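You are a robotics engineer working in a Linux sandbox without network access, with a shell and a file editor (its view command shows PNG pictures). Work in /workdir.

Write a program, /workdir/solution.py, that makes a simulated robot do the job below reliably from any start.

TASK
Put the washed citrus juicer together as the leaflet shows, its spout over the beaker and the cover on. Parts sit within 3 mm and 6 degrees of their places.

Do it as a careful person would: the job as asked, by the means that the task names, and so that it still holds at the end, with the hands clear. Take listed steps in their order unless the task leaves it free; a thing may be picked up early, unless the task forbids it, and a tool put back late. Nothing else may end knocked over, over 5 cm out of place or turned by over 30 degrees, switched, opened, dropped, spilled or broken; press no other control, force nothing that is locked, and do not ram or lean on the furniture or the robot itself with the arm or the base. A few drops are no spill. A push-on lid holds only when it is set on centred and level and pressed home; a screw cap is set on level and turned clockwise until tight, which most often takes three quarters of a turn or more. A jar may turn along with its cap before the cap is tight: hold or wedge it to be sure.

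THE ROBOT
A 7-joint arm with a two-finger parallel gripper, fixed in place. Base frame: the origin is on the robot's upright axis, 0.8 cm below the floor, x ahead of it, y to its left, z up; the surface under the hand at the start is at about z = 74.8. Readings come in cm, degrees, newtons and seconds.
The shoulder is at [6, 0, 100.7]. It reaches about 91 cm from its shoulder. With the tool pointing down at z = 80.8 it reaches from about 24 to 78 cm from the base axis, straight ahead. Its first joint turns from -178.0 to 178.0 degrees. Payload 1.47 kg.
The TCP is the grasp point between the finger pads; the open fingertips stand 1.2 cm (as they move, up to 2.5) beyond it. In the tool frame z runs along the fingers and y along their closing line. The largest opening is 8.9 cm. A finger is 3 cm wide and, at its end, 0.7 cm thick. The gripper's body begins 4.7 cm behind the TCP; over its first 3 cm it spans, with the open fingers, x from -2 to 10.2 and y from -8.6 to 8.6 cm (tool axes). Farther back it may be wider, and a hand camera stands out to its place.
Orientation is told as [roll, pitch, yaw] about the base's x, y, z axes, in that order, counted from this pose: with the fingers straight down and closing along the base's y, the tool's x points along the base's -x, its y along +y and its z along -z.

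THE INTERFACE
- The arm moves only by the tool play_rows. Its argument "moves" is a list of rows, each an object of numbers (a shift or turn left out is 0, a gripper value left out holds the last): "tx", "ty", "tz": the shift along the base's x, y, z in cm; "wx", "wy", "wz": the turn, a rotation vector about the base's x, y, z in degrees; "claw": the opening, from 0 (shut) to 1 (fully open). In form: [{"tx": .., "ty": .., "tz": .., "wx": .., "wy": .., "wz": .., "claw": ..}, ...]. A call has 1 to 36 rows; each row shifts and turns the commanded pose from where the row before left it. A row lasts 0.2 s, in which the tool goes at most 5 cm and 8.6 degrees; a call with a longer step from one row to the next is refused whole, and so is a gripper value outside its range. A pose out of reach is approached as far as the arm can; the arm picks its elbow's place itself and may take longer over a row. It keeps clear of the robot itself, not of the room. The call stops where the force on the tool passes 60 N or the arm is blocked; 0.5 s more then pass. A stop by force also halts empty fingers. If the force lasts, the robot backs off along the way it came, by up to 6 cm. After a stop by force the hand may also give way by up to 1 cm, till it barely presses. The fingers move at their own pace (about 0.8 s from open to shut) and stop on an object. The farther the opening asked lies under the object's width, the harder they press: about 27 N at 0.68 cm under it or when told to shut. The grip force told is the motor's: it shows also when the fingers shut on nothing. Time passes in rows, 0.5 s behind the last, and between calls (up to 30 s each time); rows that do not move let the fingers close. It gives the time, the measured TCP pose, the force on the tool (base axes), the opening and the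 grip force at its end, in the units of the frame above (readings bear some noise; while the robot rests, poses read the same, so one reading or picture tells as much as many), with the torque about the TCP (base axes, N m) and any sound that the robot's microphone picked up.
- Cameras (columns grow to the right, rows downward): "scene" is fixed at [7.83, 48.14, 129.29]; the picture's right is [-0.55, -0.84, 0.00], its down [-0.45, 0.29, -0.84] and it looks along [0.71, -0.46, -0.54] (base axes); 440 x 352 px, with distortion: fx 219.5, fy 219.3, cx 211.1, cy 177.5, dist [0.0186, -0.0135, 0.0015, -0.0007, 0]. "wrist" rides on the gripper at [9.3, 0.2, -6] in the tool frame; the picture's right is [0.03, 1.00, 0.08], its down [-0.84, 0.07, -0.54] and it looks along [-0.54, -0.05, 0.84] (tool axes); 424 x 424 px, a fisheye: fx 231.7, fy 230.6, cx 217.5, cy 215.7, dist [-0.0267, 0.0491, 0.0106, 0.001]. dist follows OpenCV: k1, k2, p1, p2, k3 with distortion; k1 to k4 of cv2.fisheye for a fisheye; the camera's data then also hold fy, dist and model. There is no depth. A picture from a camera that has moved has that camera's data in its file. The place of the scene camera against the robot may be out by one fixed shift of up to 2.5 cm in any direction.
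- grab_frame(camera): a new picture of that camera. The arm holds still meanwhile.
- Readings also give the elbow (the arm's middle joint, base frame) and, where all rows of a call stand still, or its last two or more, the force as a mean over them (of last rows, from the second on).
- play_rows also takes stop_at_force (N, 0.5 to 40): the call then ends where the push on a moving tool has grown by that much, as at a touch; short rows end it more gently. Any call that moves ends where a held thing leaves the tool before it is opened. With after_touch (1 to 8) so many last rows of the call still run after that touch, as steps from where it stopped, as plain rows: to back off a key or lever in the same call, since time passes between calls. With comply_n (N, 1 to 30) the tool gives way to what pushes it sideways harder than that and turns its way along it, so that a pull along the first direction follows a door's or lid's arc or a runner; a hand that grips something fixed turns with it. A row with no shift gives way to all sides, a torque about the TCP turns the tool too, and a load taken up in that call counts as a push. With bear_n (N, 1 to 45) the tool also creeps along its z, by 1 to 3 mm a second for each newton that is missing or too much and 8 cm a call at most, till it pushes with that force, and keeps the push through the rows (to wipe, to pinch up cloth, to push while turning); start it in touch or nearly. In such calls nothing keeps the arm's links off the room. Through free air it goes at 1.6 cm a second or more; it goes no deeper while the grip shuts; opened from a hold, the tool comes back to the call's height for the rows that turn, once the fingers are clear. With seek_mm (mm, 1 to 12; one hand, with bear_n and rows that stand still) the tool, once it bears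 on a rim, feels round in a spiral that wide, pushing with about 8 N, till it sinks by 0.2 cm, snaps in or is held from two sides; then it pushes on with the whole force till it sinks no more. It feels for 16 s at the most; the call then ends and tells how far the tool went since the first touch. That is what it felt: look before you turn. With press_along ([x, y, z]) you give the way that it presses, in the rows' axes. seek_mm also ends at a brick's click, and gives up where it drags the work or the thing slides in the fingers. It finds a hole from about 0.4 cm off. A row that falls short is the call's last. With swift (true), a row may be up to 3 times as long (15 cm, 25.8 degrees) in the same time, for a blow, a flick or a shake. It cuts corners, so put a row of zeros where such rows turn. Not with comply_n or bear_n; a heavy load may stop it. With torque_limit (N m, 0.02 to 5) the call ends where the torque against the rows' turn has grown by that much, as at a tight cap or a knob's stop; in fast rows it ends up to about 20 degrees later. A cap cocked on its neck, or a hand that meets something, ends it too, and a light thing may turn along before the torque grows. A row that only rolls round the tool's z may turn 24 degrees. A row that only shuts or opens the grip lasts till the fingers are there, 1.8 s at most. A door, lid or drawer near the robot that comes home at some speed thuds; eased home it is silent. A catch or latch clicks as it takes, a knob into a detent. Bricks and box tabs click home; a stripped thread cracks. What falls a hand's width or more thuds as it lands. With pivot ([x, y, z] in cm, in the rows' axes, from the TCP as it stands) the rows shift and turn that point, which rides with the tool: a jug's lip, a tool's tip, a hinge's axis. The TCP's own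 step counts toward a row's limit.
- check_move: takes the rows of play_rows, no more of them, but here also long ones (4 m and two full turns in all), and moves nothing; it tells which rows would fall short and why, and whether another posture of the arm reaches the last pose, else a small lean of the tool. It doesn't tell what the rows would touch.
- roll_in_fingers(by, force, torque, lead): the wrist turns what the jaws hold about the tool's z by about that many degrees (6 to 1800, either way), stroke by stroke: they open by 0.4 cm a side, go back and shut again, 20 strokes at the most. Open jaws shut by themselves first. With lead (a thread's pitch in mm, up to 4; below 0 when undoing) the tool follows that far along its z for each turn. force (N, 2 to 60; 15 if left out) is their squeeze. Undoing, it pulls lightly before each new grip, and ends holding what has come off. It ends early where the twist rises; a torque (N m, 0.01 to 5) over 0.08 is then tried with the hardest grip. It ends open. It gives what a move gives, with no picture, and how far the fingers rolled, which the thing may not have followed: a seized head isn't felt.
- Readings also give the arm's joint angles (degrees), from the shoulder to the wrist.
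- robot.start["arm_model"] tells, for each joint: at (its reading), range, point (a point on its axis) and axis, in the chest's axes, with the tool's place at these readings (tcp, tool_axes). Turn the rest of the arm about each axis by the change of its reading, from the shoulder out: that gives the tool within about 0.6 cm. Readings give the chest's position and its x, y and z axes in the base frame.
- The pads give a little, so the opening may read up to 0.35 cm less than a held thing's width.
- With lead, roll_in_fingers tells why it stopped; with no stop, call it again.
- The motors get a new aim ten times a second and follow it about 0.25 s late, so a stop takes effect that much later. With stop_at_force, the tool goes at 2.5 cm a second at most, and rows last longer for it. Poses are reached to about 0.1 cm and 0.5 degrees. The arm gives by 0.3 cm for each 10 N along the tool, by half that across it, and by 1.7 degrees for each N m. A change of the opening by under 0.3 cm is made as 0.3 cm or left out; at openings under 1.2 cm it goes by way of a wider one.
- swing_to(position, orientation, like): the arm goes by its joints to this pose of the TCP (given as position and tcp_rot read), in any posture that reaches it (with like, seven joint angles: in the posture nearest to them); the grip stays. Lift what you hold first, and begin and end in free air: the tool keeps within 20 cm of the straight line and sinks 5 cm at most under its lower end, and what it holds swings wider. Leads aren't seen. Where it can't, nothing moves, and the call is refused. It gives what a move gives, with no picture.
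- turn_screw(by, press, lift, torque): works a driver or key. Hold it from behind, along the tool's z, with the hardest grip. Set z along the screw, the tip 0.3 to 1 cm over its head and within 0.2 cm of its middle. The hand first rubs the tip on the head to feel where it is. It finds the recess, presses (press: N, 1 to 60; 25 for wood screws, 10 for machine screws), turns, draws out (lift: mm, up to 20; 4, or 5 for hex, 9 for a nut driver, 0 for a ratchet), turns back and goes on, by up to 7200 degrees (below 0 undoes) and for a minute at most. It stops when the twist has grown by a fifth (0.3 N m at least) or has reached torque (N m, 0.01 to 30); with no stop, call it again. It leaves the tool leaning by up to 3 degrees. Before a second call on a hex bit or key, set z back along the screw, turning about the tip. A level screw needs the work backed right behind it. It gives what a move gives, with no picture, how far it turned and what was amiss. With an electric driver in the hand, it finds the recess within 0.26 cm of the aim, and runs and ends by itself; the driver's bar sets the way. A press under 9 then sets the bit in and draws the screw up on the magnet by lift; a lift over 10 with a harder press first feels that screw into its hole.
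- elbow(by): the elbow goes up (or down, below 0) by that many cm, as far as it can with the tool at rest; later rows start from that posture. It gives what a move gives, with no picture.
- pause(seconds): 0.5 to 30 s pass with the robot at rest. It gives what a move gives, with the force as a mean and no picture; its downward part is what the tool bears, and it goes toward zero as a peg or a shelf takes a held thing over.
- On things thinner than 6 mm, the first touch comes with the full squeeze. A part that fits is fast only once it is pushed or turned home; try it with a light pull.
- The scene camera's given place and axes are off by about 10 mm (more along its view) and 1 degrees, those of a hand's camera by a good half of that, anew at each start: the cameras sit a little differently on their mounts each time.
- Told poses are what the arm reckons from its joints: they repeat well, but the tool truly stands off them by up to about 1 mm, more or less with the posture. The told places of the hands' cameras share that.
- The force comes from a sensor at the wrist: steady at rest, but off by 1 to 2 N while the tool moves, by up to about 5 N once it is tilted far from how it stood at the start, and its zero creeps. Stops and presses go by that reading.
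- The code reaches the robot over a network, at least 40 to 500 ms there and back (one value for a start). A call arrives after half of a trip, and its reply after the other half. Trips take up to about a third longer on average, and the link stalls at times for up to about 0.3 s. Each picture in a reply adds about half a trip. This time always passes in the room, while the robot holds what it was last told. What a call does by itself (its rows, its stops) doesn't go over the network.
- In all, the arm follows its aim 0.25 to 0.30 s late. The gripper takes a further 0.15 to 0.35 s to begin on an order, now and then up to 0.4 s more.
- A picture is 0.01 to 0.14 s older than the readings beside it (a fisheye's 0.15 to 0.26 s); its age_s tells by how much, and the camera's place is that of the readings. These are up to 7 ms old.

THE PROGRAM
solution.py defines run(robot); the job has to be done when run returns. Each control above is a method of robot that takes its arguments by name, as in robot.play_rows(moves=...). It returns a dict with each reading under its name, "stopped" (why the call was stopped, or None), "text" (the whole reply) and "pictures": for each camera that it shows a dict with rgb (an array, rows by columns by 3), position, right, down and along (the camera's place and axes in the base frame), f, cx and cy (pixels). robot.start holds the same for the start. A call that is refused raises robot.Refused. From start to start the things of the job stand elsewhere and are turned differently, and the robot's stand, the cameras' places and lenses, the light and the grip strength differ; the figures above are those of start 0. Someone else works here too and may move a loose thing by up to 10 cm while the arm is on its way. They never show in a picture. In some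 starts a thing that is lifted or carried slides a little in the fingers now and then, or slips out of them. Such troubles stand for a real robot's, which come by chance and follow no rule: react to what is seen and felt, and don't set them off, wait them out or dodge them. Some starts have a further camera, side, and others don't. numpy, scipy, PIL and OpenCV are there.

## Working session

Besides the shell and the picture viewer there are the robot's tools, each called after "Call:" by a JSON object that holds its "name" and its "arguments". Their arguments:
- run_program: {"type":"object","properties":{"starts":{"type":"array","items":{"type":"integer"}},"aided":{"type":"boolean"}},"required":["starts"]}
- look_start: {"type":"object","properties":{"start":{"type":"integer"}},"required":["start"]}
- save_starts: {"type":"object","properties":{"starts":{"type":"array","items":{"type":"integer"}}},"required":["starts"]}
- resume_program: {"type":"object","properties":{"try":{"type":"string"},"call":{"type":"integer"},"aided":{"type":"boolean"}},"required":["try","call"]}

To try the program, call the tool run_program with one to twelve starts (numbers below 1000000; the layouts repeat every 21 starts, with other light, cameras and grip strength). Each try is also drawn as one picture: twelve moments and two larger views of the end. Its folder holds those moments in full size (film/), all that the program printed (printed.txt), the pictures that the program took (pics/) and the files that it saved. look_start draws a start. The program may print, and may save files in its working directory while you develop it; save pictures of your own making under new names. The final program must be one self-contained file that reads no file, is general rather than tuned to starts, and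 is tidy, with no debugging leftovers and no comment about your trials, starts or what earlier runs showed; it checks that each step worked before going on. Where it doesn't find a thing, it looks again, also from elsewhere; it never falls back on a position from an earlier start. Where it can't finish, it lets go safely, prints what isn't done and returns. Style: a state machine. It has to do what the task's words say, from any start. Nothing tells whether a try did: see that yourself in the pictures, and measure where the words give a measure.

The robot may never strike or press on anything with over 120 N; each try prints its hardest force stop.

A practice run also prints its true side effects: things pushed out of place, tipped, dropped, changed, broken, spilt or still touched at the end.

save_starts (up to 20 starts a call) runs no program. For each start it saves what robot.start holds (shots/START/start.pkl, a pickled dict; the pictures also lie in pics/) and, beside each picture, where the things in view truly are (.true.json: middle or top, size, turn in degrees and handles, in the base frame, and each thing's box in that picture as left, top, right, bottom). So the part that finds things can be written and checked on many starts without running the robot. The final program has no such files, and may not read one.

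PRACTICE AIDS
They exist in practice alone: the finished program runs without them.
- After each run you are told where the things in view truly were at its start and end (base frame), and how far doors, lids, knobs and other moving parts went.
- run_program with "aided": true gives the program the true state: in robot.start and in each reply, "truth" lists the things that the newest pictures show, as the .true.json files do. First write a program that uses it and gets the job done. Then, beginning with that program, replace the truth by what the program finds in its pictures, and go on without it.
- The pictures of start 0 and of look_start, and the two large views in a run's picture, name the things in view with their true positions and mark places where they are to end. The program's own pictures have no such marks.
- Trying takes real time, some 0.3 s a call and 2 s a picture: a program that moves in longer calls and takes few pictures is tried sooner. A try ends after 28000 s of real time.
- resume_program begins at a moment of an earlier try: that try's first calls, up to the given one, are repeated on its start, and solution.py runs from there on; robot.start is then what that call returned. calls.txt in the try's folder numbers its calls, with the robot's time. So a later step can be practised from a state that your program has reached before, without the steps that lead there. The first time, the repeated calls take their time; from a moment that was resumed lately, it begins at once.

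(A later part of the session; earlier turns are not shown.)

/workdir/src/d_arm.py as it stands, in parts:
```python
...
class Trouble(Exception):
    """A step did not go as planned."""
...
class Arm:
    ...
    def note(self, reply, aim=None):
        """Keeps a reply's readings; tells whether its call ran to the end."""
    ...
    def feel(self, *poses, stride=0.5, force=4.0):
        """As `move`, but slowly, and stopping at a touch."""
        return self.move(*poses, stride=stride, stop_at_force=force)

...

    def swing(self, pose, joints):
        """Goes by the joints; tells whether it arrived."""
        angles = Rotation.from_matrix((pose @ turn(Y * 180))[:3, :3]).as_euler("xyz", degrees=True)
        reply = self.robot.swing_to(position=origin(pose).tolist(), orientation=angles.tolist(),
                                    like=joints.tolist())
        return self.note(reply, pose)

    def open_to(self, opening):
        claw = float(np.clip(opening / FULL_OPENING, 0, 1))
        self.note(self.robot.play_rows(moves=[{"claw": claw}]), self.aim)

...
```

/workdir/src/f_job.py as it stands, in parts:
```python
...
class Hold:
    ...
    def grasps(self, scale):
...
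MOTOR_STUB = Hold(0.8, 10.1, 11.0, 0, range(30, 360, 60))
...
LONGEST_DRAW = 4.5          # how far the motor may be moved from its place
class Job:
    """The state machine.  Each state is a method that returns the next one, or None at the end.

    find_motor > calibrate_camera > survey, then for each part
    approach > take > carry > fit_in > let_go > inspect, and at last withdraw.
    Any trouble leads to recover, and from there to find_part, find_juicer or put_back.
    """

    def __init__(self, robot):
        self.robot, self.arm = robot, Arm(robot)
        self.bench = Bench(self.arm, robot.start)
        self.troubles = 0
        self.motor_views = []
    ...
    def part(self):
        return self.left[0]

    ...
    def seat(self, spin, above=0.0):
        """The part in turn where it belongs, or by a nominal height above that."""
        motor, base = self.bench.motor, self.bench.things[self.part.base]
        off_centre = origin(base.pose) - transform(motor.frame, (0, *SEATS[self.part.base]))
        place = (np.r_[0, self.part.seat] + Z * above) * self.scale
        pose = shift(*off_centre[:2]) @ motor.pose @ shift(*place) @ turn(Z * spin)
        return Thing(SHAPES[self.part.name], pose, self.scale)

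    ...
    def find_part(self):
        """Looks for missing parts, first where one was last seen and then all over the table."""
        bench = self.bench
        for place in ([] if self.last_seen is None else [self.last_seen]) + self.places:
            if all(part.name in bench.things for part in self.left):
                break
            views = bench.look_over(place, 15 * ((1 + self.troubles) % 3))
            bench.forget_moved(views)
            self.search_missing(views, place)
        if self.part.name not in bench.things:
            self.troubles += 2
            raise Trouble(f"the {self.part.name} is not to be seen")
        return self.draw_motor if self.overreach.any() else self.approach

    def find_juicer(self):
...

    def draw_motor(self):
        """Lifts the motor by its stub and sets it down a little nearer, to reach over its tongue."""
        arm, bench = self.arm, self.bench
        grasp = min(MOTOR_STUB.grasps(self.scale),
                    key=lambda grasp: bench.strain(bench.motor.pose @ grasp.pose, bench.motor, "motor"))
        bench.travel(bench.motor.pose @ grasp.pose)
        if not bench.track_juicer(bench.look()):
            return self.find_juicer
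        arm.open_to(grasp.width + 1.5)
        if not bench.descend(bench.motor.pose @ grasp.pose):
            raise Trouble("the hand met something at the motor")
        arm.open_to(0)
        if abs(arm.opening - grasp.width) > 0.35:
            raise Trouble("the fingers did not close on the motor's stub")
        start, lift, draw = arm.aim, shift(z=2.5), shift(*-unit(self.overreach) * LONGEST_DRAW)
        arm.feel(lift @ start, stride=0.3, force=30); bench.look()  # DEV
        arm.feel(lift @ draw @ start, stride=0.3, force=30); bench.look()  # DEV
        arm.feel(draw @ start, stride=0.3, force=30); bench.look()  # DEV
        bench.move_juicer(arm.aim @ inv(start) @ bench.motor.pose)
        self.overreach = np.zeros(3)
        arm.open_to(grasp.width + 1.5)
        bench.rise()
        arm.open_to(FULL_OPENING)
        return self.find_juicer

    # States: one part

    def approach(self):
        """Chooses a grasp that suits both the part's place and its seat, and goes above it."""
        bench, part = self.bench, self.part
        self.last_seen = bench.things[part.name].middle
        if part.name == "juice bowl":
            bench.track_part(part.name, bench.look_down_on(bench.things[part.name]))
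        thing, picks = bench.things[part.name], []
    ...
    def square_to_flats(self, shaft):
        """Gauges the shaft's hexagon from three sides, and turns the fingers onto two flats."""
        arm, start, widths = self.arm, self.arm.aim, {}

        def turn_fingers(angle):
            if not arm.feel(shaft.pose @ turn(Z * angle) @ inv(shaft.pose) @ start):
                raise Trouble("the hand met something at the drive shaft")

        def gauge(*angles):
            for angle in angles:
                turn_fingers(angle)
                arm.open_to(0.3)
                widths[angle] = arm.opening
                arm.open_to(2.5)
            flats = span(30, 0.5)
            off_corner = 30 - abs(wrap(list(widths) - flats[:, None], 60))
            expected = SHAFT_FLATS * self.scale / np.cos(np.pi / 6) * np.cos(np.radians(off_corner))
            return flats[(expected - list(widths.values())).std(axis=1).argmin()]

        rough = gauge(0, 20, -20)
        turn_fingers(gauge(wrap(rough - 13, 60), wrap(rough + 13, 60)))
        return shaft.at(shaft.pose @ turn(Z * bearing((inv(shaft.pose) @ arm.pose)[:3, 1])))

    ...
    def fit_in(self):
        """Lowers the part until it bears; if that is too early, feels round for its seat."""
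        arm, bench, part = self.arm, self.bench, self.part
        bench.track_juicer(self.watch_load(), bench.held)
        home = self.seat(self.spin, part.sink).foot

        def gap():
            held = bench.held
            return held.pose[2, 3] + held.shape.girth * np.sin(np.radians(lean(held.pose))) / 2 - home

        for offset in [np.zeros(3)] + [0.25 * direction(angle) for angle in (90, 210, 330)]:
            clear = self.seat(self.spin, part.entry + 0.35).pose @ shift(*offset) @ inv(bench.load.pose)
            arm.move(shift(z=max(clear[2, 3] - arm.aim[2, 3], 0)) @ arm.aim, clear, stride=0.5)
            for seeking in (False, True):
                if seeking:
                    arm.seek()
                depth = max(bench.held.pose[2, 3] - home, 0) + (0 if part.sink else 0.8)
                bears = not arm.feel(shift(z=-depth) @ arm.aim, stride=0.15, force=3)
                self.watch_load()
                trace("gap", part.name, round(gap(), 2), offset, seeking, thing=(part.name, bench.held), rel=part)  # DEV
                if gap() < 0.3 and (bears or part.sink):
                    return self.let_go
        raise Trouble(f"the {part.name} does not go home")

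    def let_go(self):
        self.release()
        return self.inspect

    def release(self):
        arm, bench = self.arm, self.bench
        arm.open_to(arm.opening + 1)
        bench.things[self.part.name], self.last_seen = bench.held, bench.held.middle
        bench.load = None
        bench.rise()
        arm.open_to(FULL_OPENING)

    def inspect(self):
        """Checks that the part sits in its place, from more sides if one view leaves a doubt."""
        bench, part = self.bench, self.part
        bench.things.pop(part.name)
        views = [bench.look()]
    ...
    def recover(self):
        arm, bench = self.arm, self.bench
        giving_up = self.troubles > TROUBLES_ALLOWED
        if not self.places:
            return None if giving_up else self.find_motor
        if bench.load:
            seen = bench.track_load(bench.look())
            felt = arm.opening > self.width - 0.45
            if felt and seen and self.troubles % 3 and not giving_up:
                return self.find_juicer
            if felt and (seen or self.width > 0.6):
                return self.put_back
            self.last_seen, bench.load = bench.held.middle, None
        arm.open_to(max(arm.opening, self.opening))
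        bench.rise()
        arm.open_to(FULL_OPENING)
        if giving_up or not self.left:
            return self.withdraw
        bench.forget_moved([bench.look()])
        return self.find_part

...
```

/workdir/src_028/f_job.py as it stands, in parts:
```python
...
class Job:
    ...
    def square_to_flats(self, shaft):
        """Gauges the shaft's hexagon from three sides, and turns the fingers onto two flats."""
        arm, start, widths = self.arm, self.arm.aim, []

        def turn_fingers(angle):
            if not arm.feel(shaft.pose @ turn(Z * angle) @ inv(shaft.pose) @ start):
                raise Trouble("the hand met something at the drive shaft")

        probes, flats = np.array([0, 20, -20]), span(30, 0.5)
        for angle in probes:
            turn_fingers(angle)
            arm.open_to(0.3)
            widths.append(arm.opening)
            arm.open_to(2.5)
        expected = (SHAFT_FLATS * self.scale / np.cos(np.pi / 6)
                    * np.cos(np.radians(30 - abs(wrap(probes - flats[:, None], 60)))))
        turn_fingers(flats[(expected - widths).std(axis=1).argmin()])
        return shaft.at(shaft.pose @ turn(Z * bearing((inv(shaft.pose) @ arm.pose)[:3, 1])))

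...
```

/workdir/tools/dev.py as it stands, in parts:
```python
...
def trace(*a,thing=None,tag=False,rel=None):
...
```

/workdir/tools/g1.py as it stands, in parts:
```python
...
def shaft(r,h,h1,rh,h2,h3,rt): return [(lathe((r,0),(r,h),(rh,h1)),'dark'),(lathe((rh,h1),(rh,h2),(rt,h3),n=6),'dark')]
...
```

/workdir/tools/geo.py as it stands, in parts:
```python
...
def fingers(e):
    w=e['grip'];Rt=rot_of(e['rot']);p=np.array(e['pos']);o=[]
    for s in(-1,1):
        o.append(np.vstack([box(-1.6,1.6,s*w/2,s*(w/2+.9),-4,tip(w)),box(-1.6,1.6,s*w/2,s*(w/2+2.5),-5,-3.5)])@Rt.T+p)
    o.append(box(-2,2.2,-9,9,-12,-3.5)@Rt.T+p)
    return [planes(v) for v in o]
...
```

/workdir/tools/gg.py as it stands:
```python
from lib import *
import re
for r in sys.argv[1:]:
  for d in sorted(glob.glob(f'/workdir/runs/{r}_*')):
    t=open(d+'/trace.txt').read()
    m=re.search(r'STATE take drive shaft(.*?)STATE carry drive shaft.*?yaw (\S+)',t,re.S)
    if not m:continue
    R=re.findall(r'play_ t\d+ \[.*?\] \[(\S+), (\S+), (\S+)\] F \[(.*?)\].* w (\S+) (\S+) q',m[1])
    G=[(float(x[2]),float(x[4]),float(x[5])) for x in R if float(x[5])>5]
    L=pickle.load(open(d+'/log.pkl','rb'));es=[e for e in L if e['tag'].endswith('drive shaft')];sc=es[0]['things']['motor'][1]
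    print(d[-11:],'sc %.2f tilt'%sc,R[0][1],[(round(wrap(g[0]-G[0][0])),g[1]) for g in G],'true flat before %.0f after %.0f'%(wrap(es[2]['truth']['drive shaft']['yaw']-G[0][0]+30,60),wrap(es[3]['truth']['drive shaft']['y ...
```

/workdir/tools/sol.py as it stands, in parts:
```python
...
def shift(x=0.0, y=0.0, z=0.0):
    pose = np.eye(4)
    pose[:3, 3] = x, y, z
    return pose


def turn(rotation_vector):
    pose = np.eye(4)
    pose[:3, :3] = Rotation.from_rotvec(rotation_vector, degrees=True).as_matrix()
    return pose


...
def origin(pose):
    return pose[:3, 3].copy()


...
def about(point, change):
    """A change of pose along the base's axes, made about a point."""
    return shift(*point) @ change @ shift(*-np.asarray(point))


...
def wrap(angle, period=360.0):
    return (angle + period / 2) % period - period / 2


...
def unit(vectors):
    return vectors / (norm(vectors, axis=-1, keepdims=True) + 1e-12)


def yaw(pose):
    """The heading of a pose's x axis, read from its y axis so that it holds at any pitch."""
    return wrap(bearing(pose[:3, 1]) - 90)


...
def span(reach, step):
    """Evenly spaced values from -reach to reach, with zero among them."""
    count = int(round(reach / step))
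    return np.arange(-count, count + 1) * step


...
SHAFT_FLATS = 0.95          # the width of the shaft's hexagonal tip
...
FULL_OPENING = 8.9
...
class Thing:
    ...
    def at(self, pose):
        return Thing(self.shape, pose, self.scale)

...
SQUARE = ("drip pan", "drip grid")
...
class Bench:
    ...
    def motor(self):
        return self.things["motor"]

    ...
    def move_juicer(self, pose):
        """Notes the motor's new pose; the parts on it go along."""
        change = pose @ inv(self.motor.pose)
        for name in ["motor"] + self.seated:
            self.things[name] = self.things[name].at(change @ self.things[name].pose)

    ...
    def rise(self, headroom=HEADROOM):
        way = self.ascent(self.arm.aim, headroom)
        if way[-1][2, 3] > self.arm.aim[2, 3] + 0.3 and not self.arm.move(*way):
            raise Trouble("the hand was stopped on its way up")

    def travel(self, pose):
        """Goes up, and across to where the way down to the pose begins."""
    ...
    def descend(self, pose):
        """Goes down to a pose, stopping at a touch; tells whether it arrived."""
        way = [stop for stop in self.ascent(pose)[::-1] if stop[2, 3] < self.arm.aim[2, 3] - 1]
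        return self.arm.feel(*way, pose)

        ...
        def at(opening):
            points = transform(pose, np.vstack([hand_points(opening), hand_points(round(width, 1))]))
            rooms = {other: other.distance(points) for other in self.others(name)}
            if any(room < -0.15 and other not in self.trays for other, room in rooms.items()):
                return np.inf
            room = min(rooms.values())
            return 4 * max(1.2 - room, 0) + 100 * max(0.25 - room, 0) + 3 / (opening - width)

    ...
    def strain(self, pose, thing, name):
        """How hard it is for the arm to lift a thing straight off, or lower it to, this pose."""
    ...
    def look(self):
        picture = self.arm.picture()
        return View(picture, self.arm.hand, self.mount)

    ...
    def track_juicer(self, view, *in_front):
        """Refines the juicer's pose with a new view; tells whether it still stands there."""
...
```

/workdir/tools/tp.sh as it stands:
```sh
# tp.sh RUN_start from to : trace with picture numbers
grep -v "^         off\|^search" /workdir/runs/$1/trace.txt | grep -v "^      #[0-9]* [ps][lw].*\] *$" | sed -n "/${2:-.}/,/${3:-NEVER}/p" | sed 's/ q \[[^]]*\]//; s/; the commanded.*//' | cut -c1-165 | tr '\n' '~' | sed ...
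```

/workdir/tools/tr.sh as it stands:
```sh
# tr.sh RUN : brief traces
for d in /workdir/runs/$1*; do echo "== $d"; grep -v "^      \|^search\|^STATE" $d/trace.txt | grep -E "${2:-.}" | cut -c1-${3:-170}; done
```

```bash
cd /workdir && export OMP_NUM_THREADS=1; sed -n '/#58 play/,/STATE approach juice be/p' runs/030_start29/trace.txt | grep -v "^         off\|^search" | sed 's/; the commanded.*//; s/ T \[[^]]*\]//' | cut -c1-175 | tr '\n' '~' | sed 's/ *#[0-9]* pic \([0-9]*\)~/[\1] /g' | tr '~' '\n' | sed -n '6,62p'; sh tools/tp.sh 030_start19 "STATE take pulp" "STATE fit_in pulp" | head -24
```

```text
[20] track drip pan 0.63 [-0.05 -0.02  0.  ] | err [-0.01 -0.09  0.07] tool [-0.03  0.08] yaw 0.0 tilt 0/0
      #65 play_ t101 [38.47, 48.94, 78.24] [0.2, 10.0, -158.0] F [0.4, -0.3, 0.1] w 0.27 20.7 q [58, 32, 0, 108, -11, 33, 45]  
width drip pan 0.06
STATE carry drip pan
      #66 play_ t102 [38.44, 48.87, 86.75] [0.3, 9.9, -158.0] F [0.3, -0.3, -0.3] w 0.0 18.6 q [57, 23, 1, 106, -10, 44, 43] stopped in row 4: the held thing left the tool; th
TROUBLE carry the hand was stopped on its way up
STATE recover drip pan
[21] load [0.2  0.15 0.19] [0.12 0.04 0.  ] | err [-0.07  0.39  8.59] tool [ 1.58 -0.36] yaw 0.9 tilt 0/0
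      #69 play_ t105 [38.44, 48.87, 86.75] [0.2, 9.9, -158.0] F [0.3, -0.4, -0.1] w 2.19 0.0 q [57, 23, 1, 106, -10, 44, 43]  
      #70 play_ t106 [38.44, 48.84, 92.07] [0.2, 10.0, -158.1] F [0.2, 0.1, 0.1] w 2.19 0.3 q [57, 19, 2, 103, -9, 51, 42]  
      #71 play_ t108 [38.44, 48.84, 92.05] [0.2, 10.0, -158.0] F [0.3, -0.1, 0.1] w 8.87 0.0 q [57, 19, 2, 103, -9, 51, 42]  
[22] STATE find_part drip pan
      #74 swing t111 [41.9, 48.42, 101.7] [0.1, 0.2, 139.0] F [0.2, 0.0, 0.0] w 8.87 0.1 q [54, 26, -1, 74, 0, 80, 94]  
[23]       #77 swing t114 [40.49, 53.58, 100.29] [0.2, 4.9, -160.8] F [0.2, 0.0, 0.1] w 8.87 0.0 q [58, 31, 0, 70, -4, 75, 40]  
[24]       #80 swing t118 [37.44, 44.71, 99.14] [0.1, 31.9, -91.0] F [0.6, -0.2, -0.3] w 8.87 0.1 q [46, -1, 3, 124, 34, 37, -63]  
[25] STATE approach drip pan
plan drip pan 40.5 tilt 10 width 0.2 2.2
      #83 swing t124 [36.53, 56.1, 92.0] [0.0, 9.9, 21.7] F [-0.2, -0.1, 0.1] w 8.87 0.2 q [57, 45, 3, 58, 4, 85, -142]  
[26] track drip pan 0.72 [-0.12 -0.08  0.  ] | err [ 0.   -0.06  0.07] tool [ 0.03 -0.06] yaw 0.5 tilt 0/0
      #86 play_ t127 [36.54, 56.11, 92.01] [0.1, 9.9, 21.5] F [-0.1, -0.3, 0.1] w 2.19 0.1 q [57, 45, 3, 58, 4, 85, -142]  
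STATE take drip pan
      #87 play_ t133 [36.33, 56.0, 80.22] [0.1, 10.0, 21.5] F [-0.2, -0.3, 0.2] w 2.19 0.1 q [56, 50, 5, 69, 3, 69, -143]  
[27] track drip pan 0.72 [-0.07  0.02  0.  ] | err [-0.07 -0.04  0.07] tool [ 0.09 -0.01] yaw 0.1 tilt 0/0
      #90 play_ t136 [36.32, 56.08, 78.25] [0.0, 10.0, 21.0] F [-0.4, -0.2, 0.1] w 2.19 0.1 q [58, 52, 3, 70, 4, 66, -144]  
[28] track drip pan 0.75 [0.03 0.02 0.  ] | err [-0.04 -0.02  0.07] tool [ 0.06 -0.  ] yaw 0.1 tilt 0/0
      #93 play_ t138 [36.31, 56.07, 78.26] [0.0, 10.0, 21.0] F [-0.4, -0.2, 0.1] w 0.27 20.9 q [58, 52, 3, 70, 4, 67, -144]  
width drip pan 0.06
STATE carry drip pan
      #94 play_ t140 [36.32, 56.03, 92.6] [0.1, 10.0, 21.0] F [-0.1, 0.0, -0.2] w 0.27 21.2 q [57, 45, 5, 58, 3, 85, -141]  
[29] load [0.76 0.75 0.82] [0.01 0.09 0.05] | err [-0.06  0.04  0.13] tool [0.07 0.05] yaw -0.0 tilt 2/0
      #97 swing t145 [64.12, 47.03, 92.54] [-0.1, 11.4, -144.4] F [0.5, -0.5, -0.2] w 0.27 20.6 q [39, 57, -1, 41, 0, 71, 3]  
[30] load [0.5  0.58 0.75] [-0.11  0.01 -0.32] | err [-0.07  0.   -0.08] tool [-0.07 -0.04] yaw -1.8 tilt 2/1
      #100 play_ t152 [64.28, 47.2, 80.64] [0.6, 10.0, -142.6] F [0.2, -0.3, 0.0] w 0.27 21.1 q [40, 63, 0, 48, -1, 58, 2]  
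STATE fit_in drip pan
[31] load [0.66 0.68 0.84] [0.11 0.08 0.08] | err [ 0.09 -0.   -0.04] tool [0.06 0.05] yaw -0.1 tilt 1/1
      #103 play_ t155 [64.12, 47.11, 79.92] [0.7, 9.5, -144.1] F [0.4, -0.4, 0.0] w 0.27 21.4 q [40, 64, -1, 48, -1, 58, 4]  
      #104 play_ t157 [64.11, 47.11, 79.23] [0.7, 9.4, -144.1] F [0.1, -0.5, 1.1] w 0.27 21.0 q [40, 65, -1, 48, -1, 58, 4] stopped in row 8: TOUCH
[32] load [0.84 0.87 0.72] [-0.03  0.01  0.  ] | err [-0.04  0.05 -0.1 ] tool [-0.02 -0.06] yaw -0.6 tilt 0/1
gap drip pan 0.39 [0. 0. 0.] False | err [-0.04  0.05 -0.1 ] tool [-0.02 -0.06] yaw -0.6 tilt 0/1 | TRUE rel [ -0.09 -11.04   1.23] yaw 0.0
      #107 play_ t162 [64.26, 47.19, 78.67] [0.5, 10.1, -144.2] F [0.2, -0.3, 1.0] w 0.27 20.9 q [40, 65, -1, 49, -1, 56, 4] stopped in row 3: it sank and bears again, or is h
      #108 play_ t164 [64.29, 47.23, 78.67] [0.5, 10.1, -144.2] F [0.3, -0.4, 0.8] w 0.27 20.8 q [40, 65, -1, 49, -1, 56, 4] stopped in row 4: TOUCH
[33] load [0.83 0.87 0.87] [-0.   -0.05  0.1 ] | err [-0.03 -0.05 -0.04] tool [-0.06  0.02] yaw -0.7 tilt 1/0
gap drip pan -0.03 [0. 0. 0.] True | err [-0.03 -0.05 -0.04] tool [-0.06  0.02] yaw -0.7 tilt 1/0 | TRUE rel [ -0.05 -11.3    0.76] yaw 0.0
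STATE let_go drip pan
      #111 play_ t166 [64.3, 47.24, 78.67] [0.5, 10.1, -144.2] F [0.2, -0.3, 0.2] w 1.28 0.1 q [40, 65, -1, 49, -1, 56, 4]  
      #112 play_ t168 [63.81, 46.93, 92.02] [0.5, 10.2, -144.2] F [0.4, -0.3, 0.2] w 1.28 0.2 q [40, 58, 0, 39, -1, 73, 4]  
      #113 play_ t170 [63.87, 46.87, 91.98] [0.5, 10.1, -144.2] F [0.4, -0.2, 0.3] w 8.87 0.1 q [40, 58, 0, 39, -1, 73, 4]  
STATE inspect drip pan
[34] juicer 0.91 [-0.02  0.03  0.  ] | err [-0.04  0.02  0.1 ] tool [ 0.   -0.04] yaw -0.6 tilt 0/0
placed drip pan 1 0.75 [-0.18 -0.01] 0.5 81 | err [-0.03 -0.05  0.01] tool [-0.05  0.02] yaw 0.1 tilt 0/0 | TRUE rel [ -0.05 -11.3    0.76] yaw 0.0
STATE find_part drip grid
STATE approach drip grid
plan drip grid 16.1 tilt 20 width 0.3 2.3
      #116 swing t174 [34.23, 61.51, 92.15] [0.1, 19.9, -59.0] F [-0.1, -0.2, 0.2] w 8.87 0.1 q [59, 36, 2, 78, 19, 57, -70]  
[35] track drip grid 0.96 [-0.06  0.04  0.  ] | err [-0.02  0.03  0.07] tool [0.06 0.  ] yaw -0.3 tilt 0/0
      #119 play_ t177 [34.27, 61.5, 92.13] [0.1, 19.9, -59.1] F [0.2, -0.2, 0.0] w 2.28 0.1 q [59, 36, 2, 78, 19, 57, -70]  
STATE take drip grid
STATE take pulp strainer
[56] track pulp strainer 0.94 [ 0.18 -0.07  0.  ] | err [ 0.05 -0.08  0.04] tool [0.08 0.04] yaw 0.0 tilt 0/0
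[57] track pulp strainer 0.93 [0.01 0.03 0.  ] | err [ 0.07 -0.05  0.04] tool [0.08 0.01] yaw 0.0 tilt 0/0
width pulp strainer 0.21
STATE carry pulp strainer
      #215 play_ t370 [54.43, -34.59, 86.25] [0.1, -0.2, 150.0] F [-0.2, -0.2, -0.4] T [0.03, -0.02, 0.0] w 0.0 23.1 stopped in row 4: the held thing left the tool; 
TROUBLE carry the hand was stopped on its way up
STATE recover pulp strainer
[58] load [ 0.03  0.02 -0.31] [ 0.07 -0.1   0.  ] | err [-0.46 -0.85  8.69] tool [-0.01  0.98] yaw 0.0 tilt 0/0
[59] STATE find_part pulp strainer
[60] [61] [62] STATE approach pulp strainer
plan pulp strainer 6.2 tilt 0 width 0.3 2.3
[63] track pulp strainer 0.91 [0.01 0.02 0.  ] | err [-0.18 -0.01  0.04] tool [-0.15  0.09] yaw 0.0 tilt 0/0
STATE take pulp strainer
[64] track pulp strainer 0.94 [ 0.18 -0.05  0.  ] | err [ 0.01 -0.06  0.04] tool [0.03 0.04] yaw 0.0 tilt 0/0
[65] track pulp strainer 0.93 [0.02 0.02 0.  ] | err [ 0.03 -0.04  0.04] tool [0.05 0.02] yaw 0.0 tilt 0/0
width pulp strainer 0.23
STATE carry pulp strainer
[66] load [0.87 0.89 0.9 ] [0.2 0.1 0. ] | err [-0.02 -0.04  0.08] tool [0.   0.05] yaw 0.0 tilt 0/0
[67] load [0.87 0.92 0.91] [ 0.01 -0.   -0.08] | err [ 0.01 -0.03  0.09] tool [0.   0.03] yaw 0.0 tilt 0/0
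juicer 0.77 [0.06 0.07 0.  ] | err [0.01 0.01 0.07] tool [ 0.02 -0.01] yaw -0.3 tilt 0/0
STATE fit_in pulp strainer
```

```bash
cd /workdir && export OMP_NUM_THREADS=1; python tools/gg.py 030; sh tools/tp.sh 030_start16 "STATE take drive" "STATE approach juice bowl"; sh tools/tp.sh 030_start19 "STATE take drive" "STATE approach juice bowl" | cut -c1-150; sh tools/tr.sh 030_start16 "placed (small|large)"; sh tools/tr.sh 030_start19 "placed (small|large)"
```

```text
030_start12 sc 1.01 tilt -0.1 [(0, 1.08), (20, 1.08), (-20, 0.96), (26, 1.03), (-8, 1.03), (-22, 0.96)] true flat before -21 after -21 err -0.5 w/flats 0.950 20.1
030_start13 sc 1.09 tilt 0.0 [(0, 1.15), (20, 1.15), (-20, 1.05), (24, 1.15), (-10, 1.07), (-17, 1.05)] true flat before -16 after -16 err -0.5 w/flats 0.966 16.3
030_start16 sc 1.06 tilt 0.0 [(0, 1.04), (20, 1.11), (-20, 1.15), (-8, 1.04), (18, 1.15), (-3, 1.0)] true flat before -10 after -2 err 8.4 w/flats 0.939 15.4
030_start17 sc 1.03 tilt 0.0 [(0, 1.04), (20, 1.12), (-20, 1.04), (-23, 1.08), (3, 1.08), (-10, 0.96)] true flat before -10 after -10 err 0.0 w/flats 0.933 15.9
030_start18 sc 0.99 tilt -0.1 [(0, 0.92), (20, 1.03), (-20, 1.03), (-14, 1.03), (12, 0.92), (5, 0.92)] true flat before 3 after 6 err -0.8 w/flats 0.930 25.3
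030_start19 sc 1.05 tilt 0.2 [(0, 1.12), (20, 1.05), (-20, 1.15), (2, 1.07), (28, 1.12), (13, 1.0)] true flat before 14 after 13 err -0.1 w/flats 0.951 14.9
030_start29 sc 1.05 tilt 0.0 [(0, 1.0), (20, 1.12), (-20, 1.12), (-14, 1.0), (12, 1.16), (-7, 1.0)] true flat before 4 after -5 err -1.6 w/flats 0.953 16.2
/030_start9 sc 1.05 tilt 0.1 [(0, 1.0), (20, 1.12), (-20, 1.12), (-14, 1.08), (12, 1.08), (-2, 1.0)] true flat before -4 after -1 err -0.6 w/flats 0.950 12.1
STATE take drive shaft
[36] track drive shaft 0.73 [ 0.01 -0.02  0.  ] | err [ 0.01 -0.04  0.04] tool [0.02 0.03] yaw -5.0 tilt 0/0
[37] track drive shaft 0.85 [-0.01  0.01  0.  ] | err [ 0.   -0.03  0.04] tool [0.01 0.03] yaw -5.0 tilt 0/0
width drive shaft -0.01
STATE carry drive shaft
[38] load [0.7  0.75 0.65] [-0.04  0.01 -0.32] | err [ 0.02  0.01 -0.04] tool [ 0.02 -0.01] yaw 8.4 tilt 0/0
[39] load [0.65 0.61 0.51] [0.04 0.01 0.  ] | err [ 0.02  0.   -0.01] tool [0.   0.02] yaw 8.6 tilt 0/0
juicer 0.88 [-0.05 -0.03  0.  ] | err [ 0.05 -0.02  0.07] tool [-0.03  0.05] yaw -0.3 tilt 0/0
STATE fit_in drive shaft
[40] load [0.66 0.62 0.43] [ 0.01 -0.02  0.  ] | err [-0.01  0.01 -0.07] tool [ 0.02 -0.01] yaw 8.6 tilt 0/0
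juicer 0.91 [-0.03 -0.06  0.  ] | err [ 0.05 -0.06  0.07] tool [-0.07  0.04] yaw -0.0 tilt 0/0
      #154 play_ t232 [65.53, 10.5, 92.19] [0.1, -0.1, -80.9] F [0.3, 0.1, 1.0] T [0.0, -0.01, 0.0] w 1.0 16.2 stopped in row 16: TOUCH
[41] load [0.55 0.39 0.39] [-0.03  0.04  0.  ] | err [-0.04  0.02 -0.08] tool [ 0.03 -0.04] yaw 8.6 tilt 0/0
gap drive shaft -0.04 [0. 0. 0.] False | err [-0.04  0.02 -0.08] tool [ 0.03 -0.04] yaw 8.6 tilt 0/0 | TRUE rel [ 0.07 -0.06  9.93] yaw -9.0
STATE let_go drive shaft
STATE inspect drive shaft
[42] juicer 0.9 [-0.01  0.02  0.  ] | err [ 0.05 -0.01  0.07] tool [-0.02  0.05] yaw -0.3 tilt 0/0
placed drive shaft 1 0.72 [0.   0.01] 0.0 0 | err [-0.04 -0.08 -0.04] tool [-0.07 -0.05] yaw 8.8 tilt 0/0 | TRUE rel [0.1  0.02 9.93] yaw -9.0
STATE find_part juice bowl
STATE approach juice bowl
STATE take drive shaft
[38] track drive shaft 0.79 [ 0.08 -0.03  0.  ] | err [-0.02 -0.09  0.04] tool [0.03 0.09] yaw -14.0 tilt 0/0
[39] track drive shaft 0.85 [ 0.03 -0.05  0.  ] | err [ 0.01 -0.14  0.04] tool [0.08 0.12] yaw -14.0 tilt 0/0
width drive shaft 0.0
STATE carry drive shaft
[40] load [0.69 0.64 0.65] [ 0.1  -0.02  0.  ] | err [ 0.06 -0.09  0.34] tool [0.08 0.07] yaw -0.1 tilt 0/0
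[41] load [0.67 0.73 0.6 ] [-0.15  0.06 -0.35] | err [-0.01 -0.03 -0.01] tool [0.   0.03] yaw -3.4 tilt 0/0
juicer 0.9 [-0.07  0.01  0.  ] | err [-0.05 -0.06  0.07] tool [-0.03  0.08] yaw -0.3 tilt 0/0
STATE fit_in drive shaft
[42] load [0.78 0.73 0.65] [-0.    0.03  0.  ] | err [-0.03 -0.08 -0.  ] tool [-0.    0.08] yaw -3.2 tilt 0/0
juicer 0.89 [-0.02  0.03  0.  ] | err [-0.04 -0.04  0.07] tool [-0.03  0.05] yaw -0.3 tilt 0/0
      #161 play_ t262 [57.87, -2.07, 92.57] [0.0, 0.3, 164.8] F [-0.2, 0.1, 0.3] T [0.04, -0.03, 0.0] w 1.0 14.8 stopped in row 16: TOUCH
[43] load [0.75 0.77 0.68] [ 0.   -0.02  0.  ] | err [-0.02 -0.03 -0.03] tool [-0.02  0.04] yaw -3.2 tilt 0/0
gap drive shaft -0.06 [0. 0. 0.] False | err [-0.02 -0.03 -0.03] tool [-0.02  0.04] yaw -3.2 tilt 0/0 | TRUE rel [0.04 0.   9.87] yaw 3.0
STATE let_go drive shaft
STATE inspect drive shaft
[44] juicer 0.9 [0.01 0.01 0.  ] | err [-0.02 -0.05  0.07] tool [-0.01  0.05] yaw -0.3 tilt 0/0
placed drive shaft 1 0.73 [-0.    0.02] 0.0 0 | err [-0.04 -0.02  0.03] tool [-0.03  0.03] yaw -3.3 tilt 0/0 | TRUE rel [0.04 0.   9.87] yaw 3.0
STATE find_part juice bowl
STATE approach juice bowl
== /workdir/runs/030_start16
placed small reamer 1 0.66 [-0.04 -0.02] -0.1 8 | err [ 0.   -0.02 -0.  ] tool [0.02 0.01] yaw -0.3 tilt 0/0 | TRUE rel [ 0.1   0.02 14.8 ] yaw 0.0
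placed large reamer 1 0.7 [ 0.03 -0.12] 0.2 25 | err [-0.   -0.08 -0.05] tool [0.06 0.05] yaw -0.0 tilt 0/0 | TRUE rel [ 0.19 -0.01 14.8 ] yaw 0.0
== /workdir/runs/030_start19
placed small reamer 1 0.73 [0.02 0.09] -0.1 10 | err [ 0.03 -0.09  0.01] tool [-0.01  0.09] yaw -0.5 tilt 0/0 | TRUE rel [-0.09 -0.01 14.8 ] yaw 0.0
placed large reamer 1 0.72 [ 0.02 -0.04] 4.0 28 | err [ 0.04 -0.04 -0.04] tool [0.04 0.05] yaw -0.2 tilt 0/0 | TRUE rel [-0.09 -0.01 14.8 ] yaw 4.0
```

```bash
cd /workdir && sed -n 152,158p runs/030_start16/calls.txt | cut -c1-150; cat > solution.py <<'E'
import numpy as np
def run(robot):
    def show(tag,r):
        t={x['name']:x for x in robot.grab_frame(camera='wrist')['truth']}
        print(tag,r['tcp_rot'],r['torque'],r['contact_force'],r['grip_width'],r['gripper_force'],(r.get('stopped') or '')[:70],[(t[n]['yaw'],t[n]['tilt']) for n in ('drive shaft','juicer motor') if n in t])
    show('start',robot.start)
    for sg in (1,-1):
        for k in range(3):
            r=robot.play_rows(moves=[{'wz':sg*0.8}]*30,torque_limit=0.05)
            show(sg,r)
            if r['stopped']:break
    r=robot.play_rows(moves=[{'wz':1}]*5);show('back',r)
    for a in (8,-8,-8,8,5,-5):
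        r=robot.play_rows(moves=[{'claw':.25}])
        r=robot.play_rows(moves=[{'wz':a}])
        r=robot.play_rows(moves=[{'claw':0}]);show('regrip %d'%a,r)
E
```

```text
152 226.8 s grab_frame
153 228.5 s play_rows
154 232.3 s play_rows
155 233.4 s pause
156 233.4 s grab_frame
157 234.8 s play_rows
158 236.0 s play_rows
```

Call:
{"name": "resume_program", "arguments": {"try": "030_start16", "call": 156, "aided": true}}

```text
start 16: the program ran to its end; ended at 270 s after 33 calls; force stops 0; side effects: juicer shaft is still touched; picture: runs/031_start16/film.png
truly, at the start (base frame, cm): juicer motor middle [67.0, 6.2, 79.4], turned 19.0 degrees; drip pan middle [50.8, 39.1, 74.7], turned 13.0 degrees; drip grid middle [54.4, 27.4, 75.2], turned -143.0 degrees; juice beaker middle [63.9, 26.6, 76.9], turned 89.0 degrees; drive shaft middle [50.8, -15.9, 77.4], turned 125.0 degrees; juice bowl middle [64.4, 42.1, 76.4], turned 83.0 degrees; pulp strainer middle [54.6, -29.1, 74.8], turned 24.0 degrees; small reamer middle [55.1, -17.6, 75.6], turned 60.0 degrees; large reamer middle [66.7, -15.0, 76.4], turned -16.0 degrees; dust cover middle [69.5, -29.1, 78.1], turned 104.0 degrees
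truly, at the end (base frame, cm): juicer motor middle [67.0, 6.2, 79.4], turned 19.0 degrees; drip pan middle [69.4, -0.7, 75.1], turned -71.0 degrees; juice beaker middle [69.4, -0.7, 78.8], turned -42.0 degrees; drive shaft middle [65.6, 10.5, 87.6], turned -110.0 degrees; juice bowl middle [64.4, 42.1, 76.4], turned 83.0 degrees; pulp strainer middle [54.6, -29.1, 74.8], turned 24.0 degrees; small reamer middle [55.1, -17.6, 75.6], turned 60.0 degrees; large reamer middle [66.7, -15.0, 76.4], turned -16.0 degrees; dust cover middle [69.5, -29.1, 78.1], turned 104.0 degrees; parts tray middle [60.6, 35.1, 74.1], turned -78.0 degrees; teal t-shirt middle [89.5, 24.6, 77.8], its own corners (two of the hem, then the upper outer ends) [[80.1, 23.2, 73.9], [90.4, 26.5, 73.6], [82.1, 11.3, 74.6], [82.2, 30.2, 73.5]], the middle of its top edge [100.7, 21.9, 73.8], 12% lying open; citrus juicer leaflet middle [91.6, -15.7, 86.7], turned -87.0 degrees; parts tray middle [61.6, -24.7, 74.1], turned -85.0 degrees
start [0.1, -0.1, -80.9] [0.02, -0.01, 0.01] [0.2, -0.1, 0.4] 1.0 16.5  [(-110.0, 0), (19.0, 0)]
1 [0.0, 0.1, -58.8] [0.06, -0.07, -0.01] [-0.3, -0.4, 0.1] 1.0 15.7 stopped in row 28: the torque grew by the amount asked; the commanded  [(-89.0, 0), (19.0, 0)]
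-1 [0.0, 0.2, -82.8] [0.12, 0.0, 0.0] [-0.1, -0.7, 0.5] 1.0 14.9  [(-113.0, 0), (19.0, 0)]
-1 [0.0, 0.2, -84.1] [0.1, -0.05, -0.01] [-0.3, -0.5, 0.3] 1.0 15.5 stopped in row 3: the torque grew by the amount asked; the commanded p [(-113.0, 0), (19.0, 0)]
back [0.0, 0.2, -79.0] [0.04, -0.03, 0.0] [-0.3, -0.2, 0.4] 1.0 15.5  [(-108.0, 0), (19.0, 0)]
regrip 8 [0.1, 0.2, -70.7] [0.05, -0.05, 0.0] [0.0, -0.3, 0.0] 1.04 25.0  [(-98.0, 1), (19.0, 0)]
regrip -8 [0.0, 0.3, -79.0] [0.05, -0.01, 0.0] [-0.2, -0.3, 0.6] 1.0 24.9  [(-111.0, 0), (19.0, 0)]
regrip -8 [0.0, 0.3, -86.6] [0.07, -0.05, 0.12] [0.0, -0.2, 0.2] 1.04 24.9  [(-114.0, 0), (19.0, 0)]
regrip 8 [0.0, 0.3, -78.9] [0.07, 0.03, 0.01] [0.2, -0.5, 0.6] 1.0 24.8  [(-109.0, 0), (19.0, 0)]
regrip 5 [0.0, 0.2, -73.8] [0.04, -0.02, 0.0] [-0.1, -0.3, 0.2] 1.0 24.5  [(-103.0, 0), (19.0, 0)]
regrip -5 [0.0, 0.3, -78.9] [0.08, 0.0, 0.0] [0.1, -0.4, 0.3] 1.0 25.4  [(-110.0, 0), (19.0, 0)]
```

```bash
cd /workdir && export OMP_NUM_THREADS=1; sh tools/tp.sh 030_start19 "STATE take large" "STATE approach dust" | cut -c1-140; sh tools/tp.sh 030_start29 "STATE take dust" | cut -c1-165;  sh tools/tp.sh 030_start18 "STATE take juice bea" "STATE approach dri"| cut -c1-165; sh tools/tr.sh 030_start18 "placed drip"
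```

```text
STATE take large reamer
[80] track large reamer 0.81 [ 0.12 -0.16  0.  ] | err [-0.04 -0.19  0.04] tool [0.18 0.08] yaw -0.3 tilt 0/0
[81] track large reamer 0.72 [0.04 0.01 0.  ] | err [-0.   -0.18  0.04] tool [0.17 0.04] yaw -0.4 tilt 0/0
width large reamer 0.04
STATE carry large reamer
[82] load [0.58 0.73 0.73] [ 0.    0.06 -0.11] | err [-0.06 -0.12  0.01] tool [0.1  0.09] yaw 0.0 tilt 0/0
[83] load [0.82 0.83 0.82] [0.02 0.01 0.  ] | err [ 0.03 -0.04 -0.01] tool [0.03 0.04] yaw 0.3 tilt 0/0
juicer 0.61 [-0.01 -0.03  0.  ] | err [-0.06  0.04  0.07] tool [-0.05 -0.05] yaw 0.1 tilt 0/0
STATE fit_in large reamer
[84] load [0.78 0.79 0.79] [-0.02 -0.03  0.  ] | err [-0.01 -0.08 -0.04] tool [-0.02  0.07] yaw -0.2 tilt 0/0
juicer 0.59 [0.02 0.02 0.  ] | err [-0.03  0.08  0.07] tool [-0.02 -0.08] yaw -0.2 tilt 0/0
      #311 play_ t521 [57.84, -1.95, 91.84] [0.4, -0.1, -171.0] F [0.1, 0.0, -0.1] T [0.01, 0.05, 0.0] w 5.72 26.4 stopped in row 21: TOUCH
[85] load [0.6 0.8 0.8] [0.04 0.03 0.06] | err [ 0.11 -0.05  0.07] tool [0.11 0.06] yaw -0.4 tilt 0/0
gap large reamer 0.01 [0. 0. 0.] False | err [ 0.11 -0.05  0.07] tool [0.11 0.06] yaw -0.4 tilt 0/0 | TRUE rel [-0.09 -0.01 14.71] yaw 4.0
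STATE let_go large reamer
STATE inspect large reamer
[86] juicer 0.56 [-0.01 -0.07  0.  ] | err [-0.05 -0.01  0.07] tool [-0.05 -0.  ] yaw -0.3 tilt 0/0
placed large reamer 1 0.72 [ 0.02 -0.04] 4.0 28 | err [ 0.04 -0.04 -0.04] tool [0.04 0.05] yaw -0.2 tilt 0/0 | TRUE rel [-0.09 -0.01 14.8 ] 
STATE find_part dust cover
STATE approach dust cover
STATE take dust cover
[95] track dust cover 0.72 [-0.    0.02  0.  ] | err [-0.02  0.    0.07] tool [ 0.01 -0.01] yaw 0.0 tilt 0/0
[96] track dust cover 0.7 [-0.01 -0.01  0.  ] | err [-0.03 -0.    0.07] tool [ 0.01 -0.01] yaw 0.0 tilt 0/0
width dust cover 0.13
STATE carry dust cover
[97] load [0.67 0.66 0.55] [-0.01 -0.02  0.  ] | err [-0.01 -0.01  0.02] tool [-0.  0.] yaw 0.0 tilt 0/0
[98] load [0.53 0.65 0.53] [-0.17  0.12 -0.04] | err [-0.15  0.06  0.06] tool [-0.02 -0.15] yaw 0.0 tilt 1/2
juicer 0.59 [ 0.13 -0.07  0.  ] | err [0.11 0.09 0.1 ] tool [0.17 0.03] yaw -0.3 tilt 0/0
STATE fit_in dust cover
[99] load [0.59 0.59 0.53] [-0.    0.02  0.  ] | err [-0.12 -0.03  0.07] tool [-0.05 -0.07] yaw 0.0 tilt 0/2
juicer 0.66 [-0.01  0.03  0.  ] | err [0.03 0.15 0.1 ] tool [ 0.17 -0.07] yaw -0.5 tilt 0/0
      #367 play_ t583 [52.34, 43.37, 99.69] [1.4, 29.8, -126.5] F [0.8, -0.7, 0.4] T [0.08, 0.17, 0.08] w 2.48 23.5 stopped in row 7: TOUCH
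[100] load [0.6  0.6  0.54] [-0.04 -0.04  0.  ] | err [-0.14 -0.01  0.02] tool [-0.07 -0.11] yaw 0.0 tilt 0/2
gap dust cover 0.78 [0. 0. 0.] False | err [-0.14 -0.01  0.02] tool [-0.07 -0.11] yaw 0.0 tilt 0/2 | TRUE rel [ 0.03 -0.22 14.71] yaw 141.0
      #370 play_ t590 [52.35, 43.31, 98.77] [1.0, 30.0, -126.4] F [0.5, -1.0, 0.6] T [-0.01, 0.22, 0.11] w 2.48 23.3 stopped in row 3: it sank and bears again, or is
      #371 play_ t591 [52.36, 43.3, 98.72] [0.8, 29.9, -126.4] F [0.6, -0.8, 0.1] T [0.03, 0.2, 0.1] w 2.48 23.0 stopped in row 5: TOUCH
[101] load [0.58 0.55 0.49] [-0.03  0.04  0.  ] | err [-0.16  0.08 -0.1 ] tool [-0.07 -0.18] yaw 0.0 tilt 0/1
gap dust cover -0.14 [0. 0. 0.] True | err [-0.16  0.08 -0.1 ] tool [-0.07 -0.18] yaw 0.0 tilt 0/1 | TRUE rel [-0.04 -0.16 13.95] yaw 141.0
STATE let_go dust cover
STATE inspect dust cover
[102] juicer 0.67 [ 0.02 -0.    0.  ] | err [0.05 0.14 0.1 ] tool [ 0.17 -0.04] yaw -0.4 tilt 0/0
[103] placed dust cover 2 0.74 [ 0.07 -0.09] 0.0 0 | err [-0.05 -0.03 -0.04] tool [-0.07 -0.  ] yaw 0.0 tilt 0/0 | TRUE rel [ 0.03 -0.22 14.04] yaw 141.0
STATE withdraw 
calls 382 pics 104 cpu 70.848078493
STATE take juice beaker
[41] track juice beaker 0.84 [-0.04 -0.04  0.  ] | err [-0.06  0.04  0.04] tool [ 0.01 -0.07] yaw 0.0 tilt 0/0
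[42] track juice beaker 0.82 [ 0.   -0.03  0.  ] | err [-0.06  0.01  0.04] tool [-0.02 -0.06] yaw 0.0 tilt 0/0
width juice beaker 0.03
STATE carry juice beaker
[43] load [0.87 0.87 0.86] [0.02 0.02 0.  ] | err [-0.09 -0.03  0.02] tool [-0.07 -0.06] yaw 0.0 tilt 0/0
[44] load [0.83 0.86 0.88] [-0.03 -0.06  0.  ] | err [-0.08 -0.1   0.04] tool [-0.13 -0.02] yaw 0.0 tilt 0/0
juicer 0.92 [-0.01  0.07  0.  ] | err [-0.03  0.05  0.07] tool [ 0.03 -0.05] yaw -0.6 tilt 0/0
STATE fit_in juice beaker
[45] load [0.87 0.85 0.86] [-0.01  0.05  0.  ] | err [-0.04  0.05  0.04] tool [ 0.02 -0.06] yaw 0.0 tilt 0/0
juicer 0.93 [-0.04  0.07  0.  ] | err [-0.07  0.09  0.07] tool [ 0.04 -0.11] yaw -0.8 tilt 0/0
      #150 play_ t262 [55.05, 4.07, 82.29] [-0.3, 0.3, -120.4] F [-0.2, -0.5, 0.8] T [0.06, -0.01, 0.02] w 5.17 22.0 stopped in row 17: TOUCH
[46] load [0.78 0.8  0.82] [ 0.   -0.07  0.  ] | err [-0.08 -0.08  0.02] tool [-0.11 -0.03] yaw 0.0 tilt 0/0
gap juice beaker -0.0 [0. 0. 0.] False | err [-0.08 -0.08  0.02] tool [-0.11 -0.03] yaw 0.0 tilt 0/0 | TRUE rel [ -0.2  -11.26   2.12] yaw 86.0
STATE let_go juice beaker
STATE inspect juice beaker
[47] juicer 0.79 [ 0.04 -0.01  0.  ] | err [-0.01  0.04  0.07] tool [ 0.03 -0.03] yaw -0.6 tilt 0/0
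placed juice beaker 1 0.77 [0.01 0.01] 0.0 0 | err [-0.06 -0.01  0.02] tool [-0.04 -0.05] yaw 0.0 tilt 0/0 | TRUE rel [ -0.2  -11.26   2.12] yaw 86.0
STATE find_part drive shaft
STATE approach drive shaft
== /workdir/runs/030_start18
placed drip pan 1 0.6 [-0.13 -0.1 ] -0.2 60 | err [ 0.03 -0.04  0.04] tool [-0.04  0.03] yaw 0.3 tilt 0/0 | TRUE rel [ -0.2  -11.26   0.71] yaw -1.0
placed drip grid 1 0.95 [-0.07 -0.13] -1.2 179 | err [-0.06 -0.02  0.01] tool [-0.02 -0.06] yaw 0.3 tilt 0/0 | TRUE rel [ -0.2  -11.26   1.11] yaw -2.0
```

```bash
cd /workdir && export OMP_NUM_THREADS=1; python - <<'E'
def rep(a,b):
    global s
    assert s.count(a)==1,(s.count(a),a)
    s=s.replace(a,b)
p='src/d_arm.py';s=open(p).read()
rep('''    def swing(self, pose, joints):''','''    def give_way(self):
        """Yields to whatever pulls the tool sideways."""
        self.note(self.robot.play_rows(moves=[{"tz": 0.0}] * 20, comply_n=1.0))

    def swing(self, pose, joints):''')
open(p,'w').write(s)
p='src/f_job.py';s=open(p).read()
i=s.index('    def draw_motor(self):');j=s.index('    # States: one part')
s=s[:i]+'''    def draw_motor(self):
        """Draws the motor a little nearer by its stub, so that the hand reaches over its tongue."""
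        arm, bench = self.arm, self.bench
        grasp = min(MOTOR_STUB.grasps(self.scale),
                    key=lambda grasp: bench.strain(bench.motor.pose @ grasp.pose, bench.motor, "motor"))
        bench.travel(bench.motor.pose @ grasp.pose)
        if not bench.track_juicer(bench.look()):
            self.troubles += 1
            return self.find_juicer
        self.opening = grasp.width + 1.5
        arm.open_to(self.opening)
        if not bench.descend(bench.motor.pose @ grasp.pose):
            raise Trouble("the hand met something at the motor")
        arm.open_to(0)
        if abs(arm.opening - grasp.width) > 0.35:
            raise Trouble("the fingers did not close on the motor's stub")
        start, draw = arm.aim, shift(*-unit(self.overreach) * LONGEST_DRAW)
        arm.feel(shift(z=0.25) @ start, shift(z=0.25) @ draw @ start, stride=0.2, force=30)
        bench.look(); trace("tipped", thing=("motor", bench.motor))  # DEV
        arm.give_way()
        bench.look(); trace("tipped", thing=("motor", bench.motor))  # DEV
        bench.move_juicer(shift(*(origin(arm.pose) - origin(start))[:2]) @ bench.motor.pose)
        self.overreach = np.zeros(3)
        self.clear_hand(self.opening)
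        return self.find_juicer

'''+s[j:]
rep('''        return self.draw_motor if self.overreach.any() else self.approach
''','''        if self.troubles > -1 and self.part.name in SQUARE and self.overreach.any():
            return self.draw_motor
        return self.approach
''')
rep('''    def release(self):
        arm, bench = self.arm, self.bench
        arm.open_to(arm.opening + 1)
        bench.things[self.part.name], self.last_seen = bench.held, bench.held.middle
        bench.load = None
        bench.rise()
        arm.open_to(FULL_OPENING)
''','''    def release(self):
        bench = self.bench
        bench.things[self.part.name], self.last_seen = bench.held, bench.held.middle
        bench.load = None
        self.clear_hand(self.arm.opening + 1)

    def clear_hand(self, opening):
        """Opens the fingers that far, goes up, and opens them fully."""
        self.arm.open_to(opening)
        self.bench.rise()
        self.arm.open_to(FULL_OPENING)
''')
rep('''        arm.open_to(max(arm.opening, self.opening))
        bench.rise()
        arm.open_to(FULL_OPENING)
''','''        self.clear_hand(max(arm.opening, self.opening))
''')
rep('''        arm, start, widths = self.arm, self.arm.aim, {}
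''','''        arm, start, widths = self.arm, self.arm.aim, []
''')
i=s.index('        def gauge(*angles):');j=s.index('        return shaft.at(shaft.pose @ turn(Z * bearing')
s=s[:i]+'''        probes, flats = np.array([0, 20, -20]), span(30, 0.5)
        for angle in probes:
            turn_fingers(angle)
            arm.open_to(0.3)
            widths.append(arm.opening)
            arm.open_to(2.5)
        expected = (SHAFT_FLATS * self.scale / np.cos(np.pi / 6)
                    * np.cos(np.radians(30 - abs(wrap(probes - flats[:, None], 60)))))
        turn_fingers(flats[(expected - widths).std(axis=1).argmin()])
'''+s[j:]
rep('''                    return self.let_go
''','''                    return self.square_up
''')
rep('''    def let_go(self):
''','''    def square_up(self):
        """Takes out the twist that a part may have got in the fingers.

        The shaft's twist cannot be seen, but the pads turn its flats their way as they shut anew.
        """
        arm, start, held = self.arm, self.arm.aim, self.bench.held

        def turned(angle, lift=0.0):
            return shift(z=lift) @ about(origin(held.pose), turn(Z * angle)) @ start

        twist = yaw(inv(held.pose) @ self.seat(self.spin).pose)
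        if self.part.name == "drive shaft":
            for angle in (4, -4, 0):
                arm.open_to(2.2)
                arm.feel(turned(twist + angle))
                arm.open_to(0)
        elif self.part.period and abs(twist) > 1.8:
            trace("twist", round(twist, 1))  # DEV
            arm.feel(turned(0, 0.25), turned(twist, 0.25), turned(twist), stride=0.15, force=3)
        return self.let_go

    def let_go(self):
''')
rep("approach > take > carry > fit_in > let_go > inspect, and","approach > take > carry > fit_in > square_up > let_go > inspect, and")
open(p,'w').write(s)
E
sh tools/mk.sh
```

```text
(no output)
```

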